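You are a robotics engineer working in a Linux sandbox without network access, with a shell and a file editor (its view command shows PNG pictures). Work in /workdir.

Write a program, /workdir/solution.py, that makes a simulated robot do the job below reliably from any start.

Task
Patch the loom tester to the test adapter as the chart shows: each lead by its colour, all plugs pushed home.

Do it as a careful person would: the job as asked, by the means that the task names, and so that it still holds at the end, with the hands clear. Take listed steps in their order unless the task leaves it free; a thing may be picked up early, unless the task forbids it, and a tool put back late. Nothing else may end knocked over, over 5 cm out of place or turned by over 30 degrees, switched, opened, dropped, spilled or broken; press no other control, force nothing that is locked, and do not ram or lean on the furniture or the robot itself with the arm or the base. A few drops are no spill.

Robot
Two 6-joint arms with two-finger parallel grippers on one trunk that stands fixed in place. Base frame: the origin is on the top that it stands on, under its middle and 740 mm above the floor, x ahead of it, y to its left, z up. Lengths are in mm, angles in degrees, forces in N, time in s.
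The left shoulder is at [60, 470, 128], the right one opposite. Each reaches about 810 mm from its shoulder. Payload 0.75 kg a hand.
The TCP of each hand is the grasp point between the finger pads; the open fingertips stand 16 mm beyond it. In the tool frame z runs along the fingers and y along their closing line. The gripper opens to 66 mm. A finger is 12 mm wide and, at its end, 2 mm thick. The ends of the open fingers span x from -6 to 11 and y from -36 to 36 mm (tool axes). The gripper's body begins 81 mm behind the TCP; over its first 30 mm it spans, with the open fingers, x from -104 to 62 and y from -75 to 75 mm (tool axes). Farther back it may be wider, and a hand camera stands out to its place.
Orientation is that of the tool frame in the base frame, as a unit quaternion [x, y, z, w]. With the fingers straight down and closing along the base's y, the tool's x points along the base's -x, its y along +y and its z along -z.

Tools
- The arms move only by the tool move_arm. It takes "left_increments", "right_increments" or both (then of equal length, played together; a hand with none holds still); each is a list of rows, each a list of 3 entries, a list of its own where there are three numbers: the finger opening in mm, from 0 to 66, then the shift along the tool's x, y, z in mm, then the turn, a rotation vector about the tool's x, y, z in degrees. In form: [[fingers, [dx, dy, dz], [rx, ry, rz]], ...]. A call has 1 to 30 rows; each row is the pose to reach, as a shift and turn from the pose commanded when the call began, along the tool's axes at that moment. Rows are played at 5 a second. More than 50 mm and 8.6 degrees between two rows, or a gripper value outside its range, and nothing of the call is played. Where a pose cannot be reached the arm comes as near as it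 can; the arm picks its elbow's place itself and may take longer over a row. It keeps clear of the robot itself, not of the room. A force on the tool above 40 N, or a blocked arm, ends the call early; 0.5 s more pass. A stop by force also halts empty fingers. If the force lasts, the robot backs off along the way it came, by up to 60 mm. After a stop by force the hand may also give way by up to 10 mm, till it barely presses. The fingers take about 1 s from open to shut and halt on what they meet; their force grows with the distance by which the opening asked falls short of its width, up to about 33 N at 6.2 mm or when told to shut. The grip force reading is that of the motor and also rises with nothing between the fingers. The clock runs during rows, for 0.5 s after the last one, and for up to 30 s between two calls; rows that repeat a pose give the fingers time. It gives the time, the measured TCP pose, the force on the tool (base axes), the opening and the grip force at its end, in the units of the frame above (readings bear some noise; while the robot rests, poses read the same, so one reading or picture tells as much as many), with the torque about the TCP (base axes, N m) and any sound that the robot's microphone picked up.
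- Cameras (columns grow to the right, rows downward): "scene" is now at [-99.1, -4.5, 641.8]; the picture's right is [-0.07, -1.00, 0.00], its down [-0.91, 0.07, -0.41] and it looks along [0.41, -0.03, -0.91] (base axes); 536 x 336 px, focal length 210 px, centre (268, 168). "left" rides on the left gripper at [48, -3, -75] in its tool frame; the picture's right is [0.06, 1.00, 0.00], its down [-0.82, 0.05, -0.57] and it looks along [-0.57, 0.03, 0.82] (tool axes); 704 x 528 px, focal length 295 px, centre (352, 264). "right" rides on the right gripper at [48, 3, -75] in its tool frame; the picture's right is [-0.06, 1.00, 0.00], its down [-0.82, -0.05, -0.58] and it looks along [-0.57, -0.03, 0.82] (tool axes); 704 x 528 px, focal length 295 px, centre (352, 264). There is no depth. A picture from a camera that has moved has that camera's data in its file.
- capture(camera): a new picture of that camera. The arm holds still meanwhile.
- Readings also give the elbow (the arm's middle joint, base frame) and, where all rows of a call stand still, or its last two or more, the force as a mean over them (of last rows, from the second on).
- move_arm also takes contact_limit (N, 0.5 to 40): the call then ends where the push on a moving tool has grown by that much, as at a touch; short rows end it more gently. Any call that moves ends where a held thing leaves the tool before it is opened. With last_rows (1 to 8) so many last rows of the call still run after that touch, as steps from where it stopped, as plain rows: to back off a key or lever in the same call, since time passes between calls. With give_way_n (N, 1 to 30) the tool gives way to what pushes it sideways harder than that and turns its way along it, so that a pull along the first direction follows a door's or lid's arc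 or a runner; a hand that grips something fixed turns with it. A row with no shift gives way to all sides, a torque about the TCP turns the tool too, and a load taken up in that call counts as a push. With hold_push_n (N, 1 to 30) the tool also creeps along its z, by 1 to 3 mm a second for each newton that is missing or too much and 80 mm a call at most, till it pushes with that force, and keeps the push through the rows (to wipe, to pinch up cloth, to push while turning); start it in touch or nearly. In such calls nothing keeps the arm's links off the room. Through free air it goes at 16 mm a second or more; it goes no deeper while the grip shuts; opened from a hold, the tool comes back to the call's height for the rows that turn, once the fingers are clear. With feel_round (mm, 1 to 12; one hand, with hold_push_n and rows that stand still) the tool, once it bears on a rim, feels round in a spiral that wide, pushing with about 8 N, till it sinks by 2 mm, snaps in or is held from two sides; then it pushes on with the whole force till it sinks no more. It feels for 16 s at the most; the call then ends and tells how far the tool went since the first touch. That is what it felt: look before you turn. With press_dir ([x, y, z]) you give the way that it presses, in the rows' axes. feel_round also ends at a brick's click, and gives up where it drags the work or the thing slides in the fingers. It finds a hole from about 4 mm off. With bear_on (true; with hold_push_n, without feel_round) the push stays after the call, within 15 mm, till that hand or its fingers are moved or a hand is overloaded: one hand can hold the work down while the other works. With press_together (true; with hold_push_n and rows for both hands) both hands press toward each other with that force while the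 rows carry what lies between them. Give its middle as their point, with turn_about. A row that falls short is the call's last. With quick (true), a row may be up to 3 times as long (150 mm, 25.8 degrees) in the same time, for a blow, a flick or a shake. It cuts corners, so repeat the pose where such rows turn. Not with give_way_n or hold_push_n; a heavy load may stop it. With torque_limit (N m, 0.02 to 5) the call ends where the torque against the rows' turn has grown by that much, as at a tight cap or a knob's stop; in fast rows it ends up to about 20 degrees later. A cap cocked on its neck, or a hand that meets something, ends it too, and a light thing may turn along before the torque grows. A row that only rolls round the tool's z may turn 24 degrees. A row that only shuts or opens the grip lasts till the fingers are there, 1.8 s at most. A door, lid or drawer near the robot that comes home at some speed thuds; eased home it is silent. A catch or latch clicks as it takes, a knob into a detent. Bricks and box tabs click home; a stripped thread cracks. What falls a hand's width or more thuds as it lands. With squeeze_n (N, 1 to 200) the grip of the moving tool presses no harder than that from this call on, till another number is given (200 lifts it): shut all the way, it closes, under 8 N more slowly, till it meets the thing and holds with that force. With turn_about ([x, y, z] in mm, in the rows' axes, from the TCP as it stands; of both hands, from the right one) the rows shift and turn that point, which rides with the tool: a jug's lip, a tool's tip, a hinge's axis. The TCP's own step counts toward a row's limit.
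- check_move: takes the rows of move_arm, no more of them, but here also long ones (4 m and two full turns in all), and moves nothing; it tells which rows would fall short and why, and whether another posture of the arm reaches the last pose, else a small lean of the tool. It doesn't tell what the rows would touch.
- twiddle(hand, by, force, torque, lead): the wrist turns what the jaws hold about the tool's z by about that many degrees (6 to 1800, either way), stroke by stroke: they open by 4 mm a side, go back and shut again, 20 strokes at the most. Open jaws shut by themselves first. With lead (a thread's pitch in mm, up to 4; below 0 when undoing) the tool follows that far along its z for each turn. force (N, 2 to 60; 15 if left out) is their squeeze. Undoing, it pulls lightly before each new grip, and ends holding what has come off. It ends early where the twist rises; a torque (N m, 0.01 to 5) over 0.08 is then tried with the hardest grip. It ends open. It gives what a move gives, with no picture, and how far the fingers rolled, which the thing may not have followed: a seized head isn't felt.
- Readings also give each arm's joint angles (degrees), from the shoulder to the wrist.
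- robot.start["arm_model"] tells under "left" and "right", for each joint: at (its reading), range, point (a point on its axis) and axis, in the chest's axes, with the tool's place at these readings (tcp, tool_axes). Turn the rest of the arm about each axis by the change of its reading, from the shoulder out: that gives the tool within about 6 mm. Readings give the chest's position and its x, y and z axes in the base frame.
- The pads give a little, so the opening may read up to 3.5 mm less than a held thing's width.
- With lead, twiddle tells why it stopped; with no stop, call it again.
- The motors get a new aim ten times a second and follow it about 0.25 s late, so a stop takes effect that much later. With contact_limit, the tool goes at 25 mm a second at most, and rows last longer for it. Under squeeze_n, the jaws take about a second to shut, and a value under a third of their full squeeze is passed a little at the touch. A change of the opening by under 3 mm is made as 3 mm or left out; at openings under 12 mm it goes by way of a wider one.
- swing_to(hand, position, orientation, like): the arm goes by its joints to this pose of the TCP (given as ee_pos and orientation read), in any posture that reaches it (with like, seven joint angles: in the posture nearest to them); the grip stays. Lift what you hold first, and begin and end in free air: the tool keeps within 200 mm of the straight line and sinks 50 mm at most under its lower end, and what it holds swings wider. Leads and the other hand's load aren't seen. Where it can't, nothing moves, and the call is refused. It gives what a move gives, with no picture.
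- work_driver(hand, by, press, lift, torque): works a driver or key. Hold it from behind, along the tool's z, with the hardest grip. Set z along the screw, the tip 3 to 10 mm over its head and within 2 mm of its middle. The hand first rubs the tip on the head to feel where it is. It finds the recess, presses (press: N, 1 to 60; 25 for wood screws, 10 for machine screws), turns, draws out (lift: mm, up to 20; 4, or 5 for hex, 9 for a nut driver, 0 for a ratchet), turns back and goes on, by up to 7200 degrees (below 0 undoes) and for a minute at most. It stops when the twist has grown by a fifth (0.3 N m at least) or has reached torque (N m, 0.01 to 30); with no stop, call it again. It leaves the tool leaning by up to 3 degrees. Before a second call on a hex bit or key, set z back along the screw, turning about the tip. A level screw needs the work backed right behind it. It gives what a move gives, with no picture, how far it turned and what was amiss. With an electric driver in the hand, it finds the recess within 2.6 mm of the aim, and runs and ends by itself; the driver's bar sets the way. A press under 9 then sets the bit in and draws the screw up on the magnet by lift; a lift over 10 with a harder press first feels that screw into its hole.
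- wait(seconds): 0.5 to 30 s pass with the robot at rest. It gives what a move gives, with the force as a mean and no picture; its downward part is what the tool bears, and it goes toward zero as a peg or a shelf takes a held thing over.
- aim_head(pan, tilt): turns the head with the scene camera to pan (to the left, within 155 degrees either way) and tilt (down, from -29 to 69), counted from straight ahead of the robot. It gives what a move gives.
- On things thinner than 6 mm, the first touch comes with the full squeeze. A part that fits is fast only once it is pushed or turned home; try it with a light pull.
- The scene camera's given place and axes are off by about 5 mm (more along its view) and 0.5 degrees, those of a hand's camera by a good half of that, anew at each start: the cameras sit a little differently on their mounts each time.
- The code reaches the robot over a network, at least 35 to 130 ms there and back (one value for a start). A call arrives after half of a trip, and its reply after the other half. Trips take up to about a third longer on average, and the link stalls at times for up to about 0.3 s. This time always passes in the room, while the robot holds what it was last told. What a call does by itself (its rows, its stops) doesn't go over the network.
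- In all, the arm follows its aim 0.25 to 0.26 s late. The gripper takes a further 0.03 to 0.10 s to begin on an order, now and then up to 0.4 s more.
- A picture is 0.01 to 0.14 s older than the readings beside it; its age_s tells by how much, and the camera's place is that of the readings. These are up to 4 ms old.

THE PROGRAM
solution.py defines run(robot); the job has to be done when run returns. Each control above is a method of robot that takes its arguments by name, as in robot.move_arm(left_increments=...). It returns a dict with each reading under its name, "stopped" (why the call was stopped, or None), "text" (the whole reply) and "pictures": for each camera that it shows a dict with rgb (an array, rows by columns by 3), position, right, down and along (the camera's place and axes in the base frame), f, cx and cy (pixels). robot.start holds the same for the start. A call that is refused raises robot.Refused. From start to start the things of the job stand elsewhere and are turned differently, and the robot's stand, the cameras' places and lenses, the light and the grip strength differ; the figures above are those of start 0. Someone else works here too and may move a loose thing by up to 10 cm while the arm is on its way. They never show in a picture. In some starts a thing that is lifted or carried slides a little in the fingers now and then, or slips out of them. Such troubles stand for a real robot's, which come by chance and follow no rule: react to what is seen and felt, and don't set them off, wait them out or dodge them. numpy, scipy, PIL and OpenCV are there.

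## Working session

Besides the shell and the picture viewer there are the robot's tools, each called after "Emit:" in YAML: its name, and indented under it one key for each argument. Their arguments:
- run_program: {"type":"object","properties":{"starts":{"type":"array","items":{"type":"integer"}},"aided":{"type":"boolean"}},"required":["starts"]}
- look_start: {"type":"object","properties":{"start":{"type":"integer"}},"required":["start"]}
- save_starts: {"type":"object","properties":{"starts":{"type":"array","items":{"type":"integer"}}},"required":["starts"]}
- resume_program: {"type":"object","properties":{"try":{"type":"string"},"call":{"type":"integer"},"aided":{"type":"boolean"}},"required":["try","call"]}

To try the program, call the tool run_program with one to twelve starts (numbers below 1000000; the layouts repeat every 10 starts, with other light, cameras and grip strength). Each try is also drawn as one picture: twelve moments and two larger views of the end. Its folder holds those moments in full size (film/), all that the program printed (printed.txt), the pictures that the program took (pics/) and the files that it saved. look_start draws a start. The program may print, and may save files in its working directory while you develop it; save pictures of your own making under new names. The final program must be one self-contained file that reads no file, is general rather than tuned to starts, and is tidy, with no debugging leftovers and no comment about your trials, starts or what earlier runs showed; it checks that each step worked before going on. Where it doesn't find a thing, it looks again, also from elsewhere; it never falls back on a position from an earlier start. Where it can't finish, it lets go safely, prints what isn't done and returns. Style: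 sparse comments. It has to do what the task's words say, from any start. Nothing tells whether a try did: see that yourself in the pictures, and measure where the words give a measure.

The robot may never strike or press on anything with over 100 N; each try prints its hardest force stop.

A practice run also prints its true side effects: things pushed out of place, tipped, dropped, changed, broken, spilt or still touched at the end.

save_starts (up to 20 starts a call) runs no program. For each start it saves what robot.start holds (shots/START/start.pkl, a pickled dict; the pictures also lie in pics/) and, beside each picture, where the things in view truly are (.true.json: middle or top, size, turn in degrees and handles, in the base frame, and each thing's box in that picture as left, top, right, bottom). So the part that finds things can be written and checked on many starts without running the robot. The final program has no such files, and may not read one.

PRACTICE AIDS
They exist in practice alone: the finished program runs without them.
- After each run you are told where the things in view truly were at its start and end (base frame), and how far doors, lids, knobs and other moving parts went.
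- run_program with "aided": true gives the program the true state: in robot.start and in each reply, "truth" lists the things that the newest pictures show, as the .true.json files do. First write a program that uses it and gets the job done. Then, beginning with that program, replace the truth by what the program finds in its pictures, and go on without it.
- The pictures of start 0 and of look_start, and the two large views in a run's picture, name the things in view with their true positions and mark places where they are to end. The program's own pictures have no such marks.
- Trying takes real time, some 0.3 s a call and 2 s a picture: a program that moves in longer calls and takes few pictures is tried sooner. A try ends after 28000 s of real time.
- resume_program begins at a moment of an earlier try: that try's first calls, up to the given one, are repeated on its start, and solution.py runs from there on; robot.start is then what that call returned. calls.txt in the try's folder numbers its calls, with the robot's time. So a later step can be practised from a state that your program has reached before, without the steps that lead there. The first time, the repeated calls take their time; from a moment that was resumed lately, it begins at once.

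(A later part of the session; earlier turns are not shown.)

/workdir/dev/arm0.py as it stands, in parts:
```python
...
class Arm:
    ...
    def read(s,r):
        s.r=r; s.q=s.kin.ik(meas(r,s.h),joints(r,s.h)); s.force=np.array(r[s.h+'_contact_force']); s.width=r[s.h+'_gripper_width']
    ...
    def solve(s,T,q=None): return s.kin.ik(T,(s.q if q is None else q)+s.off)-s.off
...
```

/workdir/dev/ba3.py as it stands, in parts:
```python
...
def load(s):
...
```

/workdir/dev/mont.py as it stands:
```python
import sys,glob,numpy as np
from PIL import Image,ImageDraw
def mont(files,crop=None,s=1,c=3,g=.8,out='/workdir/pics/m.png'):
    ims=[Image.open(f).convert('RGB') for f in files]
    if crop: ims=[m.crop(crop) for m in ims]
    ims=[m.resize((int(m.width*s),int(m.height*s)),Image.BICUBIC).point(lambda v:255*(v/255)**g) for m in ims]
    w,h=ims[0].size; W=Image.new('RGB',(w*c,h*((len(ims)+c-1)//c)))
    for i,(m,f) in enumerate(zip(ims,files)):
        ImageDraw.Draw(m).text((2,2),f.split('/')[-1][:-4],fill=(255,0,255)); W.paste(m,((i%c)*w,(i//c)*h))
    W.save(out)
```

View /workdir/pics/m.png

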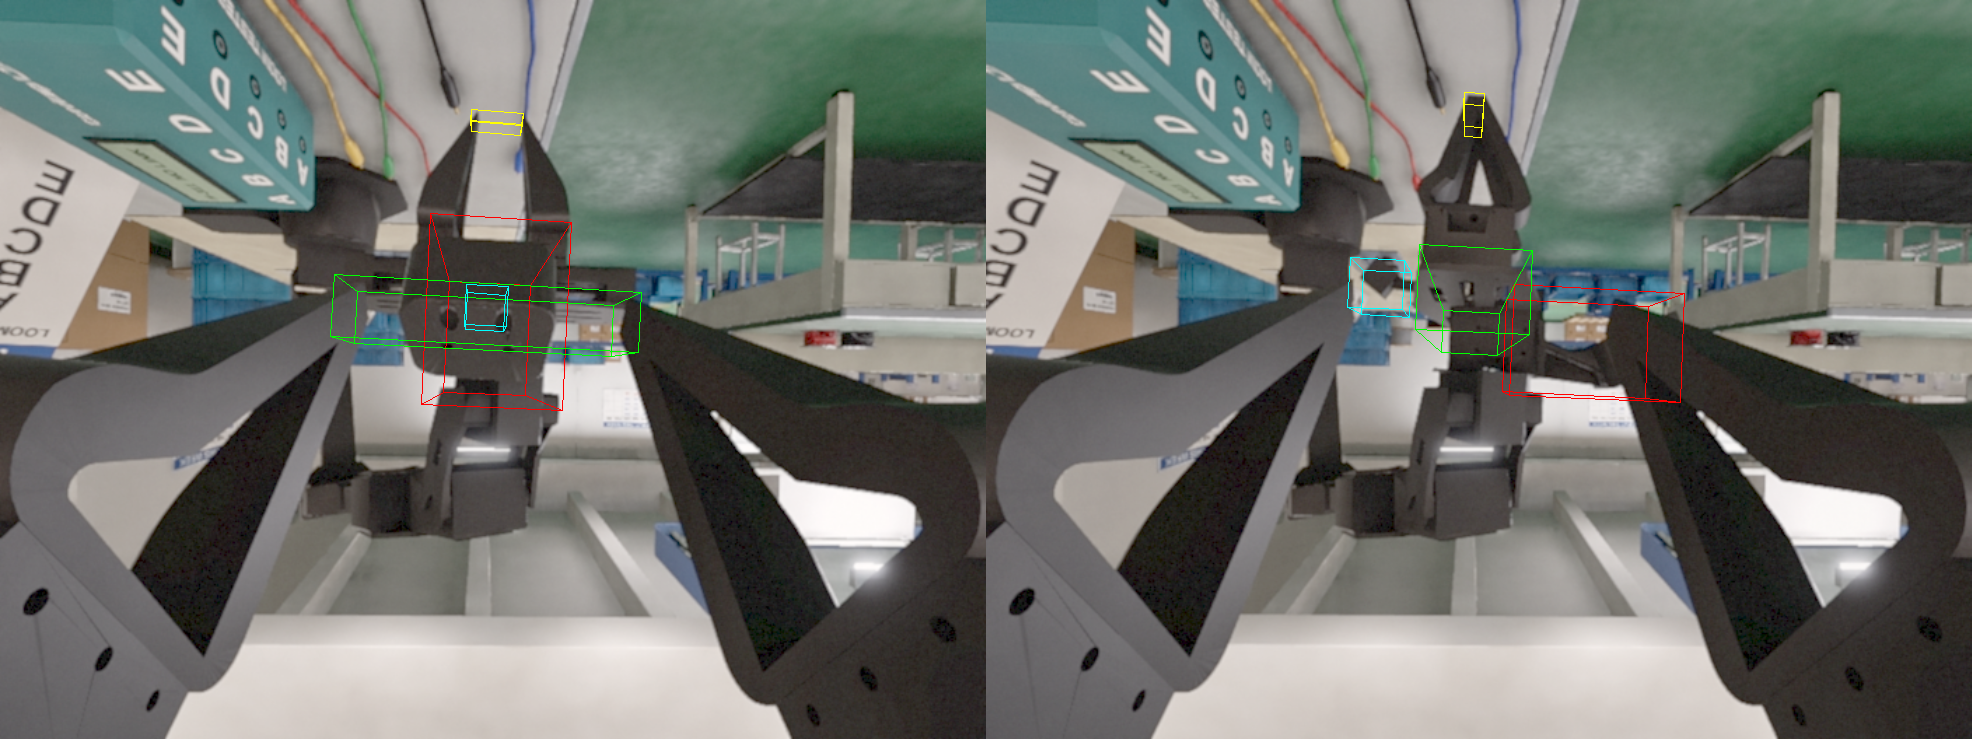

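```bash
cd /workdir/dev; python -c "
from mont import mont
R='../runs/007_start0/pics/'
mont([R+x+'_left.png' for x in ('003','005','014','016','024','050')],s=.9,c=3)
"
python - <<'E'
import json,glob,pickle,numpy as np
for s in range(10):
    T={}
    for f in glob.glob(f'/workdir/shots/{s}/pics/*.true.json'):
        for t in json.load(open(f))['things']: T[(t['name'],t['centre'][1]>0 if 'plug' in t['name'] else 0)]=t
    print(s,' '.join(f"{k[0][:3]}({t['centre'][0]:.0f},{t['centre'][1]:.0f})" for k,t in sorted(T.items()) if 'plug' in k[0]),[(k[0],t['centre'],t.get('yaw')) for k,t in T.items() if 'plug' not in k[0] and 'lead' not in k[0]])
st=pickle.load(open('/workdir/shots/0/start.pkl','rb')); print(st['arm_model']['left']); print(list(st))
E
```

```text
0 bla(248,-238) bla(163,354) blu(320,-359) blu(306,239) gre(161,-382) gre(207,213) red(208,-428) yel(129,-352) yel(148,245) []
1 bla(159,-320) bla(214,275) blu(314,-212) blu(315,386) gre(199,-441) gre(246,152) red(291,-358) red(263,239) yel(173,346) []
2 bla(293,-372) bla(282,226) blu(310,-271) blu(309,327) gre(197,-345) gre(192,253) red(243,-338) red(246,260) yel(112,343) []
3 bla(198,420) blu(321,-273) blu(261,322) gre(210,-415) red(248,-362) red(287,235) yel(155,256) []
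4 bla(223,-359) bla(138,232) blu(308,-232) blu(315,366) gre(174,-350) gre(206,240) red(225,-449) red(271,148) yel(159,-228) yel(153,369) []
5 bla(148,-241) bla(157,356) blu(292,-224) blu(274,371) gre(150,-345) gre(186,252) red(258,-384) red(300,204) []
6 bla(288,-271) bla(271,327) blu(322,-291) blu(304,306) gre(217,-402) red(260,-364) red(264,234) yel(141,-222) yel(156,371) []
7 bla(295,-177) bla(214,376) blu(312,-280) blu(293,317) gre(285,-366) gre(237,223) red(240,-358) red(264,239) []
8 bla(164,-297) bla(196,300) blu(228,425) gre(224,-390) gre(179,205) red(158,-370) yel(153,273) []
9 bla(243,-249) bla(276,348) blu(287,-327) blu(285,271) gre(176,-271) gre(194,325) red(162,-379) red(211,150) yel(141,-318) []
{'at': [54.29, 33.17, 0.0, 36.4, -0.09, 111.18, 54.17], 'range': [[-175.0, 175.0], [-104.0, 70.0], [0.0, 0.0], [2.0, 178.0], [-175.0, 175.0], [-105.0, 126.0], [-175.0, 175.0]], 'point': [[60.0, 470.0, -48.0], [60.0, 470.0, 0.0], [60.0, 470.0, 0.0], [184.9, 296.2, 218.6], [294.3, 144.1, 288.4], [349.0, 68.0, 323.3], [348.3, 69.2, 218.5]], 'axis': [[0.0, 0.0, -1.0], [0.812, 0.5837, 0.0], [0.0, 0.0, 0.0], [0.812, 0.5837, 0.0], [-0.547, 0.7609, -0.3491], [0.8116, 0.5841, 0.0015], [0.0064, -0.0114, 0.9999]], 'slides': [False, False, False, False, False, False, False], 'tcp': [347.8, 70.3, 123.6], 'tool_axes': [[-1.0, 0.0006, 0.0056], [0.0007, 0.9999, 0.0114], [-0.0056, 0.0114, -0.9999]]}
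['stopped', 'text', 'time_s', 'left_ee_pos', 'left_orientation', 'left_contact_force', 'left_torque', 'left_gripper_width', 'left_gripper_force', 'left_joint angles', 'left_elbow', 'right_ee_pos', 'right_orientation', 'right_contact_force', 'right_torque', 'right_gripper_width', 'right_gripper_force', 'right_joint angles', 'right_elbow', 'chest position', 'chest axes', 'head pan, tilt', 'pictures', 'arm_model']
```

View /workdir/pics/m.png

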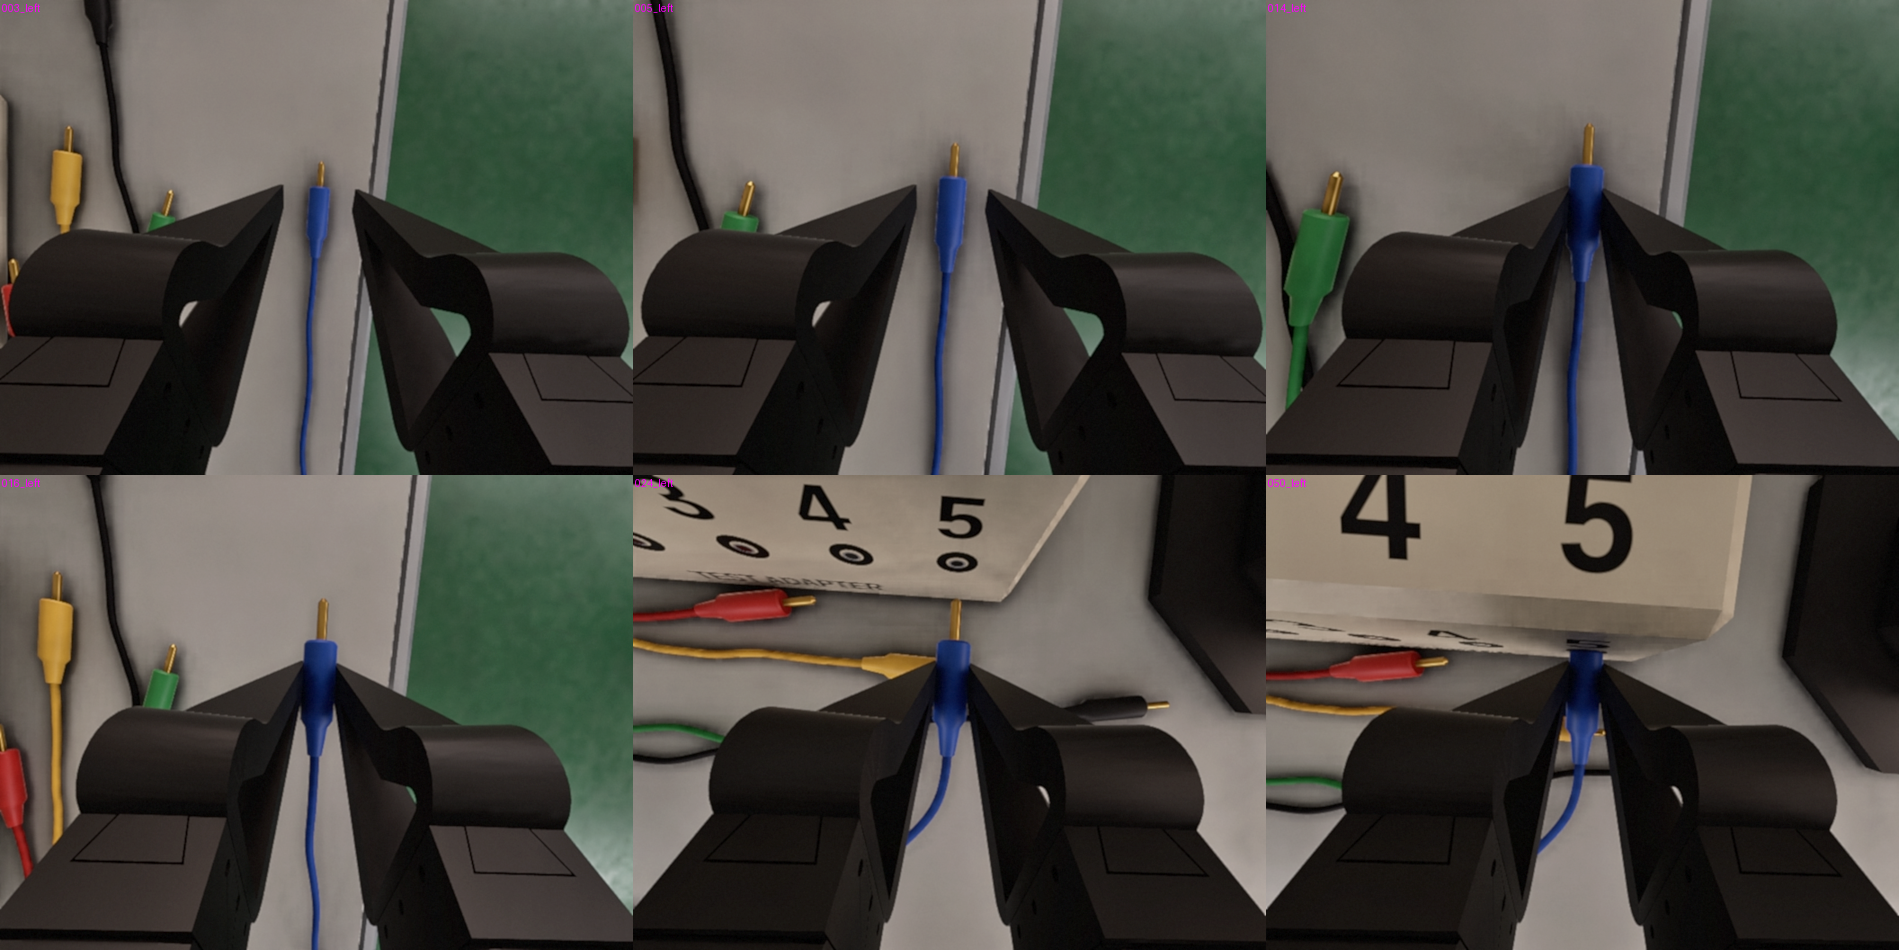

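```bash
mkdir -p /workdir/src && cd /workdir/src && cat > p1_geo.py <<'E'
"""Patch the loom tester to the test adapter as the chart shows."""
import itertools

import cv2
import numpy as np
from scipy.optimize import least_squares, linear_sum_assignment
from scipy.spatial.transform import Rotation

COLOURS = ('red', 'yellow', 'green', 'blue', 'black')
LETTERS, DIGITS = 'ABCDE', '12345'
X, Y, Z = np.eye(3)

# Plug frame: x toward the pin. Each part is a profile of (x, radius).
PIN_TIP, BODY_FRONT, RADIUS = 29.0, 13.0, 6.5
PLUG_PARTS = (((29.1, 0.7), (27.5, 1.9), (13, 1.9)),
              ((13, 5.7), (12.2, 6.5), (-17, 6.5), (-20, 4.3)),
              ((-20, 4.3), (-31.2, 2.9)))

# Box frame: origin at the middle socket, x out of the face, z up.
SOCKET_HEIGHT = 45.0
SOCKETS = np.outer(40.0 * np.arange(-2, 3), Y)
RING_RADII = (7.7, 4.3)


# ---------------------------------------------------------------- geometry

def unit(v):
    v = np.asarray(v, float)
    return v / np.maximum(np.linalg.norm(v, axis=-1, keepdims=True), 1e-9)


def ramp(x, a, b):
    return np.clip((x - a) / (b - a), 0, 1)


def rot(axis, degrees=1.0):
    return Rotation.from_rotvec(np.radians(degrees) * np.asarray(axis, float)).as_matrix()


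def rotvec(R):
    return np.degrees(Rotation.from_matrix(R).as_rotvec())


def pose(p, R):
    T = np.eye(4)
    T[:3, :3], T[:3, 3] = R, p
    return T


def inverse(T):
    return pose(-T[:3, 3] @ T[:3, :3], T[:3, :3].T)


def on(T, points):
    return np.asarray(points) @ T[:3, :3].T + T[:3, 3]


def moved(T, shift):
    return pose(T[:3, 3] + shift, T[:3, :3])


def nudge(T, d):
    return pose(T[:3, 3] + d[:3], rot(d[3:6]) @ T[:3, :3])


def difference(A, B):
    return np.r_[B[:3, 3] - A[:3, 3], rotvec(B[:3, :3] @ A[:3, :3].T)]


def frame(centre, direction, up=Z):
    x = unit(direction)
    y = unit(np.cross(up, x))
    return pose(centre, np.c_[x, y, np.cross(x, y)])


def heading(F):
    return np.degrees(np.arctan2(F[1, 0], F[0, 0]))


def tool(yaw, pitch, roll=0.0):
    """Fingers down, leaning by pitch toward -x; then rolled about x and turned about z."""
    return rot(Z, yaw) @ np.diag([-1.0, 1, -1]) @ rot(X, roll) @ rot(Y, pitch)


def robust_step(residual, d, weight, sigma, scale):
    """A few Gauss-Newton steps with Cauchy weights and a zero-mean prior."""
    for _ in range(4):
        r = residual(d)
        J = np.array([(residual(d + 0.01 * e) - r) / 0.01 for e in np.eye(len(d))]).T
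        w = weight / (1 + (r / scale) ** 2)
        d = d - np.linalg.solve(J.T @ (J * w[:, None]) + np.diag(sigma ** -2),
                                J.T @ (w * r) + d / sigma ** 2)
    return d


E
cat > p2_vis.py <<'E'
# ---------------------------------------------------------------- pictures

def sample(img, uv):
    uv = uv.astype('f4')
    return cv2.remap(img, uv[..., 0], uv[..., 1], cv2.INTER_LINEAR, borderMode=cv2.BORDER_REPLICATE)


def grid(xs, ys, z):
    a, b = np.meshgrid(xs, ys, indexing='ij')
    return np.dstack([a, b, np.full(a.shape, z)])


def colour_masks(img, grey):
    n = cv2.GaussianBlur(img, (0, 0), 0.6) / np.float32(grey)
    r, g, b = n.transpose(2, 0, 1)
    m = n.max(2) + 0.06
    return {'red': ramp((r - np.maximum(g, b)) / m, 0.3, 0.45),
            'yellow': ramp((np.minimum(r, g) - b) / m, 0.14, 0.28) * ramp((r - g) / m, -0.05, 0.03),
            'green': ramp((g - np.maximum(r, b)) / m, 0.14, 0.28),
            'blue': ramp((b - np.maximum(r, g)) / m, 0.2, 0.36),
            'black': ramp(m, 0.56, 0.4) * ramp(np.ptp(n, axis=2), 0.14, 0.07)}


class View:
    def __init__(self, picture):
        self.img = np.asarray(picture['rgb']).astype('f4')
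        self.f = picture['f']
        self.centre = np.array([picture['cx'], picture['cy']]) - 0.5
        axes = np.c_[picture['right'], picture['down'], picture['along']]
        self.T = pose(picture['position'], Rotation.from_matrix(axes).as_matrix())

    def px(self, points, T=None):
        T = self.T if T is None else T
        c = (points - T[:3, 3]) @ T[:3, :3]
        return self.centre + self.f * c[..., :2] / np.maximum(c[..., 2:], 1)

    def hit(self, uv, point, normal=Z):
        uv = np.asarray(uv, float)
        ray = np.concatenate([(uv - self.centre) / self.f, np.ones(uv.shape[:-1] + (1,))], -1)
        ray = ray @ self.T[:3, :3].T
        return self.T[:3, 3] + ray * ((point - self.T[:3, 3]) @ normal / (ray @ normal))[..., None]

    def inside(self, uv, margin=3):
        return ((uv > margin) & (uv < np.array(self.img.shape[1::-1]) - 1 - margin)).all(-1)

    def table_grey(self):
        uv = self.px(grid(np.arange(130, 330, 6.0), np.arange(-480, 480, 6.0), 0))
        c = sample(self.img, uv)[self.inside(uv)]
        c = c[np.ptp(c, axis=1) < 0.3 * c.max(1)]
        if len(c) < 20:
            return np.full(3, np.percentile(self.img, 80) + 1)
        return np.median(c[c.sum(1) >= 0.6 * np.percentile(c.sum(1), 90)], 0)

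    def masks(self):
        return colour_masks(self.img, self.table_grey())


def edge_search(img, uv, normal, reach, rising=False):
    """Offset and strength of the best edge along each normal."""
    t = np.arange(-reach - 1, reach + 1.01, 0.5)
    line = uv[:, None] + normal[:, None] * t[:, None]
    side = normal[:, None, ::-1] * [1, -1]
    s = sum(sample(img, line + a * side) for a in (-0.7, 0, 0.7)) / 3
    g, t = s[:, 2:] - s[:, :-2], t[1:-1]
    g = g if rising else np.linalg.norm(g, axis=2)
    i = np.clip((g * np.exp(-0.35 * (t / reach) ** 2)).argmax(1), 1, len(t) - 2)
    a, b, c = (g[np.arange(len(uv)), i + k] for k in (-1, 0, 1))
    return t[i] + 0.5 * np.clip(0.5 * (a - c) / np.minimum(a - 2 * b + c, -1e-6), -1, 1), b


def circle(n):
    a = np.linspace(0, 2 * np.pi, n, endpoint=False)
    return np.c_[0 * a, np.cos(a), np.sin(a)]


# ---------------------------------------------------------------- plugs

PLUG_CLOUDS = [np.vstack([x * X + r * circle(32) for x, r in part]) for part in PLUG_PARTS]
CELL = 1.5


def plug_kernels():
    a = np.arange(-42, 42.1, CELL)
    cells, kernels = grid(a, a, 0), []
    for yaw in np.arange(0, 360, 7.5):
        x, y, _ = (cells @ rot(Z, yaw)).transpose(2, 0, 1)

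        def band(x0, x1, y0, y1):
            k = np.ones_like(x)
            for distance in (x - x0, x1 - x, np.abs(y) - y0, y1 - np.abs(y)):
                k = k * ramp(distance, -CELL / 2, CELL / 2)
            return (k / k.sum()).astype('f4')

        body = (0.8 * band(-17, 12, -9, 5.7) + 0.2 * band(-34, -17, -9, 2.5) - 0.3 * band(-17, 12, 8, 11)
                - 0.4 * band(15, 24, 3.5, 7) - 0.2 * band(-34, -23, 5.5, 8))
        kernels.append((yaw, body, band(14, 27, -9, 1.5) - 0.6 * band(32, 38, -9, 3)))
    return kernels


KERNELS = plug_kernels()


def find_plugs(view, low, high, colours):
    """Plugs lying on the table between two corners, as (colour, frame, score)."""
    cells = grid(np.arange(low[0], high[0], CELL), np.arange(low[1], high[1], CELL), RADIUS)
    uv = view.px(cells)
    seen = view.inside(uv, 0).astype('f4')
    masks = {c: sample(m, uv) * seen for c, m in view.masks().items()}
    pin = np.array([cv2.filter2D(masks['yellow'], -1, k, borderType=0) for _, _, k in KERNELS])
    found = []
    for colour in colours:
        body = np.array([cv2.filter2D(masks[colour], -1, k, borderType=0) for _, k, _ in KERNELS])
        scores = np.minimum(body + 0.5 * pin, 2 * body)
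        best = scores.max(0)
        for _ in range(3):
            i, j = np.unravel_index(best.argmax(), best.shape)
            if best[i, j] < 0.7:
                break
            F = pose(cells[i, j], rot(Z, KERNELS[scores[:, i, j].argmax()][0]))
            found.append((colour, F, float(best[i, j])))
            best[(np.abs(on(inverse(F), cells))[..., :2] < [40, 12]).all(2)] = 0
    return found


def plug_outline(view, F):
    """Points of the plug's silhouette in its own frame, with their normals in the picture."""
    uvs = [view.px(on(F, cloud)) for cloud in PLUG_CLOUDS]
    hulls = [cv2.convexHull(uv.astype('f4'), returnPoints=False)[:, 0] for uv in uvs]
    points, normals = [], []
    for k, cover in enumerate((1, 2, 1)):
        uv, cloud = uvs[k][hulls[k]], PLUG_CLOUDS[k][hulls[k]]
        edge = np.roll(uv, -1, 0) - uv
        length = np.linalg.norm(edge, axis=1)
        start = np.r_[0, np.cumsum(length)]
        t = np.arange(0, start[-1], 2.0)
        i = np.searchsorted(start, t, 'right') - 1
        w = ((t - start[i]) / length[i])[:, None]
        p = cloud[i] * (1 - w) + np.roll(cloud, -1, 0)[i] * w
        q = uv[i] + edge[i] * w
        n = unit(edge[i][:, ::-1] * [1, -1])
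        n *= np.sign(((q - uv.mean(0)) * n).sum(1))[:, None]
        other = uvs[cover][hulls[cover]].astype('f4')
        keep = np.array([cv2.pointPolygonTest(other, tuple(a.tolist()), True) < -1 for a in q])
        keep &= (p[:, 0] > -30.7) | (np.abs(p[:, 1]) > 2.6)
        points.append(p[keep])
        normals.append(n[keep])
    return np.vstack(points), np.vstack(normals)


def shift_plug(F, d):
    return frame(on(F, d[:3]), F[:3, :3] @ [1, np.radians(d[3]), np.radians(d[4])])


def fit_plug(view, F0, sigma, reaches=(5, 3, 2, 2), hidden=(0, 0)):
    """Refine shift, yaw and tilt on the silhouette; also gives the share of it that fits."""
    d, sigma = np.zeros(5), np.array(sigma, float)
    for reach in reaches:
        F = shift_plug(F0, d)
        points, normals = plug_outline(view, F)
        keep = (points[:, 0] <= hidden[0]) | (points[:, 0] >= hidden[1])
        points, normals = points[keep], normals[keep]
        if len(points) < 10:
            return F0, 0.0
        uv = view.px(on(F, points))
        offset, strength = edge_search(view.img, uv, normals, reach)
        weight = ramp(strength, 2, 12) * view.inside(uv)
        axis = unit(uv[points[:, 0].argmax()] - uv[points[:, 0].argmin()])
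        goal = uv + normals * offset[:, None]

        def residual(e):
            return ((view.px(on(shift_plug(F0, e), points)) - goal) * normals).sum(1)

        d = robust_step(residual, d, weight * np.where(np.abs(normals @ axis) > 0.5, 1.6, 1), sigma, reach / 4)
    return shift_plug(F0, d), float(((np.abs(residual(d)) < 0.8) * weight).mean())


# ---------------------------------------------------------------- sockets

def box_frame(x, y, yaw):
    return pose([x, y, SOCKET_HEIGHT], rot(Z, yaw))


def chains(points, accept, tolerance):
    """Index lists of five evenly spaced points on a line."""
    for i, j in itertools.permutations(range(len(points)), 2):
        span = points[j] - points[i]
        if accept(i, j, span):
            ideal = points[i] + np.linspace(0, 1, 5)[:, None] * span
            distance = np.linalg.norm(points[None] - ideal[:, None], axis=2)
            if distance.min(1).max() < tolerance * np.linalg.norm(span):
                yield distance.argmin(1)


def find_socket_row(view):
    """Pixels of five ring centres in a row, or None."""
    value = view.img.max(2)
    dark = cv2.GaussianBlur(value, (0, 0), 0.6) < 0.58 * cv2.medianBlur(value.astype('u1'), 51)
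    rings = []
    for c in cv2.findContours(dark.astype('u1'), cv2.RETR_EXTERNAL, cv2.CHAIN_APPROX_NONE)[0]:
        if 25 < len(c) < 250:
            centre, size, turn = cv2.fitEllipse(c)
            if size[0] > 6:
                q = (c[:, 0] - centre) @ rot(Z, turn)[:2, :2] * 2 / size
                if np.abs(np.linalg.norm(q, axis=1) - 1).mean() * size[0] < 1:
                    rings.append(centre)
    rings = np.reshape(rings, (-1, 2))
    row = next(chains(view.hit(rings, SOCKET_HEIGHT * Z),
                      lambda i, j, s: 130 < np.linalg.norm(s) < 195 and abs(s[0]) < 0.6 * s[1], 0.03), None)
    return None if row is None else rings[row]


def fit_box(view, box, free):
    """The box frame refined on the rings of the free sockets, and the share that fits of each."""
    value = view.img.max(2)
    spokes = circle(24)
    points = np.vstack([SOCKETS[k] + r * spokes for k in free for r in (5.9, 9.5)])
    sign = np.tile(np.repeat([-1.0, 1], 24), len(free))
    steps = np.arange(-6, 6.1, 0.5)
    shifts = grid(steps, steps, 0).reshape(-1, 3)
    log = np.log(cv2.GaussianBlur(value, (0, 0), 0.7) + 12)
    score = sample(log, view.px(on(box, points)[None] + shifts[:, None])) @ sign * 2 / len(sign)
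    start = np.r_[shifts[(score - 0.002 * (shifts ** 2).sum(1)).argmax()], 0, 0, 0, 0]

    spokes = circle(48)
    points = np.vstack([SOCKETS[k] + r * spokes for k in free for r in RING_RADII])
    spokes = np.vstack([s * spokes for _ in free for s in (1, -1)])
    d, sigma = start, np.array([3, 3, 1.5, 0.3, 0.3, 0.3, 0.4])
    for reach in (2, 1.5, 1.5):
        B = nudge(box, d)
        uv = view.px(on(B, points))
        normals = unit(view.px(on(B, points + 0.05 * np.cross(X, spokes))) - uv)[:, ::-1] * [1, -1]
        normals *= np.sign((normals * (view.px(on(B, points + 0.05 * spokes)) - uv)).sum(1))[:, None]
        offset, strength = edge_search(value, uv, normals, reach, rising=True)
        weight = ramp(strength, 2, 8) * view.inside(uv)
        goal = uv + normals * offset[:, None]

        def residual(e):
            # The last parameter is the swelling of dark print by blur.
            return ((view.px(on(nudge(box, e), points)) - goal) * normals).sum(1) + e[6]

        d = robust_step(residual, d, weight, sigma, 0.4)
    return nudge(box, d), ((np.abs(residual(d)) < 0.6) * weight).reshape(len(free), -1).mean(1)


E
cat > p3_chart.py <<'E'
# ---------------------------------------------------------------- labels and chart

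def glyph_vector(ink):
    """The largest mark in a patch, stretched to a standard size."""
    count, labels, stats, _ = cv2.connectedComponentsWithStats((ink > 0.5).astype('u1'))
    if count < 2:
        return np.zeros(16 * 20)
    x, y, w, h, _ = stats[1 + stats[1:, 4].argmax()]
    patch = cv2.resize(ink[y:y + h, x:x + w].astype('f4'), (16, 20), interpolation=cv2.INTER_AREA)
    patch = cv2.GaussianBlur(patch, (0, 0), 0.8)
    return unit((patch - patch.mean()).ravel())


def glyph_templates():
    strokes = {
        'A': ['0,14 5,0 10,14', '2,10 8,10'],
        'B': ['0,7 7,7 10,9 10,12 7,14 0,14 0,0 7,0 9,2 9,5 6,7'],
        'C': ['10,3 8,1 5,0 2,1 0,5 0,9 2,13 5,14 8,13 10,11'],
        'D': ['0,0 5,0 8,1 10,5 10,9 8,13 5,14 0,14 0,0'],
        'E': ['10,0 0,0 0,14 10,14', '0,7 9,7'],
        '1': ['1,2 5,0 5,14', '1,14 9,14'],
        '2': ['0,3 2,0 6,0 8,2 8,5 0,12 0,14 8,14'],
        '3': ['0,2 2,0 6,0 8,2 8,5 4,7 8,8 8,12 6,14 2,14 0,12'],
        '4': ['7,14 7,0 6,0 0,9 0,10 9,10'],
        '5': ['8,0 1,0 0,7 3,5 6,5 8,8 8,11 6,14 2,14 0,12']}
    templates = {}
    for name, lines in strokes.items():
        canvas = np.zeros((90, 70), 'u1')
        lines = [np.int32([p.split(',') for p in line.split()]) * 5 + 10 for line in lines]
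        cv2.polylines(canvas, lines, False, 1, 11)
        templates[name] = glyph_vector(canvas)
    return templates


TEMPLATES = glyph_templates()


def read_glyphs(patches):
    """Five different letters or five different digits, and how well the worst one matches."""
    vectors = []
    for patch in patches:
        contrast = np.abs(patch - np.median(np.r_[patch[:, 0], patch[:, -1]]))
        vectors.append(glyph_vector(contrast / (np.percentile(contrast, 97) + 1e-6)))
    readings = []
    for names in (LETTERS, DIGITS):
        match = np.array(vectors) @ np.array([TEMPLATES[n] for n in names]).T
        rows, picks = linear_sum_assignment(-match)
        readings.append((match[rows, picks].min(), ''.join(names[k] for k in picks)))
    return max(readings)[::-1]


def read_socket_labels(view, box):
    area = grid(np.arange(40, 10, -0.5), np.arange(-17, 17, 0.5), 0)[..., ::-1]
    return read_glyphs([sample(view.img[..., 0], view.px(on(box, area + s))) for s in SOCKETS])


def glyph_columns(view):
    """Centres of dark marks on a light ground that stand five above one another."""
    value = cv2.resize(view.img.mean(2), None, fx=2, fy=2, interpolation=cv2.INTER_CUBIC)
    ground = cv2.morphologyEx(cv2.GaussianBlur(value, (0, 0), 2), cv2.MORPH_CLOSE, np.ones((21, 21), 'u1'))
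    columns = []
    for level in (0.65, 0.55, 0.45, 0.75):
        stats = cv2.connectedComponentsWithStats((value < level * ground).astype('u1'))[2][1:] / 2
        w, h = stats[:, 2], stats[:, 3]
        stats = stats[(h > 7) & (h < 45) & (w > 0.3 * h) & (w < 1.5 * h)]
        centres, h = stats[:, :2] + stats[:, 2:4] / 2 - 0.5, stats[:, 3]
        for chain in chains(centres, lambda i, j, s: (2.1 < s[1] / (h[i] + h[j]) < 3.4
                                                      and abs(s[0]) < 0.6 * s[1]), 0.07):
            if h[chain].max() < 1.6 * h[chain].min() and all(np.abs(c - centres[chain]).max() > 3 for c in columns):
                columns.append(centres[chain])
    return columns


def read_chart(view):
    """For each colour its two socket labels, or None where the chart is not plain to see."""
    rows = np.arange(5.0)
    best, best_score = None, 0.55
    for left, right in itertools.permutations(glyph_columns(view), 2):
        span, height = right - left, np.linalg.norm(left[4] - left[0] + right[4] - right[0]) / 2
        if not (height < span[2, 0] < 3.5 * height and abs(span[2, 1]) < 0.5 * span[2, 0]):
            continue
        width = np.linalg.norm(span[2]) / height * 4
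        H = cv2.findHomography(np.r_[np.c_[0 * rows, rows], np.c_[0 * rows + width, rows]], np.r_[left, right])[0]
        if H is None:
            continue

        def flat(x0, x1, y0, y1):
            cells = grid(np.arange(y0, y1, 0.025), np.arange(x0, x1, 0.025), 0)[..., 1::-1]
            return sample(view.img, cv2.perspectiveTransform(np.ascontiguousarray(cells), H))

        (first, score1), (second, score2) = (
            read_glyphs([flat(x - 0.65, x + 0.65, y - 0.5, y + 0.5).mean(2) for y in rows]) for x in (0, width))
        white = np.percentile(flat(0, width, 0, 4), 85, axis=(0, 1))
        bars = [colour_masks(flat(1, width - 1, y - 0.2, y + 0.2), white) for y in rows]
        share = np.array([[bar[c].mean() for c in COLOURS] for bar in bars])
        picks = linear_sum_assignment(-share)[1]
        plain = share[range(5), picks].min() > 0.08 and (first[0] in LETTERS) != (second[0] in LETTERS)
        if plain and min(score1, score2) > best_score:
            best_score = min(score1, score2)
            best = {COLOURS[c]: (first[k], second[k]) for k, c in enumerate(picks)}
    return best


E
cat > ../dev/tc.py <<'E'
import pickle,time,glob
for f in ('p1_geo','p2_vis','p3_chart'): exec(open(f'/workdir/src/{f}.py').read())
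_rg=read_glyphs
def read_glyphs(p):
    r=_rg(p); print('   ',r); return r
for s in (0,4,7,9):
    log,st=pickle.load(open(f'/workdir/runs/006_start{s}/log.pkl','rb'))
    for i in (12,25):
        v=View(log[i][1]); t=time.time(); print(s,i,len(glyph_columns(v)),read_chart(v),round(time.time()-t,2))
    for i in (0,1,2,13,14,15):
        v=View(log[i][1]); row=find_socket_row(v)
        if row is None: print('none'); continue
        P=v.hit(row,45*Z); d=P[4]-P[0]; B=box_frame(*P[2,:2],np.degrees(np.arctan2(-d[0],d[1]))); read_socket_labels(v,B)
E
cd ../dev; python tc.py
```

```text
    ('ABCDE', np.float64(0.8961904958989999))
    ('24153', np.float64(0.8215166617719004))
0 12 2 {'red': ('A', '2'), 'yellow': ('B', '4'), 'green': ('C', '1'), 'blue': ('D', '5'), 'black': ('E', '3')} 0.12
    ('ABCDE', np.float64(0.9291852261609997))
    ('24351', np.float64(0.020378087930784453))
0 25 2 None 0.3
    ('12345', np.float64(0.8327112102047135))
    ('ECBAD', np.float64(0.043414083670302694))
    ('42135', np.float64(-0.015697053857102627))
    ('ABCDE', np.float64(0.8511072263318927))
    ('ABCDE', np.float64(0.4209461317835776))
none
4 12 2 None 0.31
    ('ABCDE', np.float64(0.9138956008959491))
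    ('24153', np.float64(0.877571821853561))
4 25 2 {'red': ('A', '2'), 'yellow': ('B', '4'), 'green': ('C', '1'), 'blue': ('D', '5'), 'black': ('E', '3')} 0.24
    ('12345', np.float64(0.8330912131894922))
    ('12345', np.float64(0.8808017120663549))
    ('24315', np.float64(0.1461822873115266))
    ('ABCDE', np.float64(0.7626108145325947))
    ('ABCDE', np.float64(0.7826368440512048))
    ('52431', np.float64(0.10613005582486892))
    ('ABCDE', np.float64(0.9041541018932746))
    ('24153', np.float64(0.8778321355931364))
7 12 2 {'red': ('A', '2'), 'yellow': ('B', '4'), 'green': ('C', '1'), 'blue': ('D', '5'), 'black': ('E', '3')} 0.1
    ('ABCDE', np.float64(0.9114875555387196))
    ('24153', np.float64(0.8720811399672856))
7 25 2 {'red': ('A', '2'), 'yellow': ('B', '4'), 'green': ('C', '1'), 'blue': ('D', '5'), 'black': ('E', '3')} 0.11
    ('ECDAB', np.float64(0.09656421287404832))
    ('12345', np.float64(0.4550499811976356))
    ('42315', np.float64(0.05411872831181343))
    ('ABCDE', np.float64(0.8776296623088105))
    ('ABCDE', np.float64(0.8935944657499406))
    ('AECBD', np.float64(0.07722889187506332))
    ('ABCDE', np.float64(0.814177893571016))
    ('24153', np.float64(0.8729555112265479))
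9 12 2 {'red': ('A', '2'), 'yellow': ('B', '4'), 'green': ('C', '1'), 'blue': ('D', '5'), 'black': ('E', '3')} 0.11
    ('ABCDE', np.float64(0.9147075094132764))
    ('24153', np.float64(0.8029064499566755))
    ('ADBEC', np.float64(-0.14393253238609294))
    ('24153', np.float64(0.6571380598993326))
9 25 3 {'red': ('A', '2'), 'yellow': ('B', '4'), 'green': ('C', '1'), 'blue': ('D', '5'), 'black': ('E', '3')} 0.15
    ('12345', np.float64(0.808810782579565))
    ('ECBAD', np.float64(0.10803280138439653))
    ('21543', np.float64(0.005699929864122849))
    ('ABCDE', np.float64(0.904846190681068))
    ('ABCDE', np.float64(0.2502503403533343))
none
```

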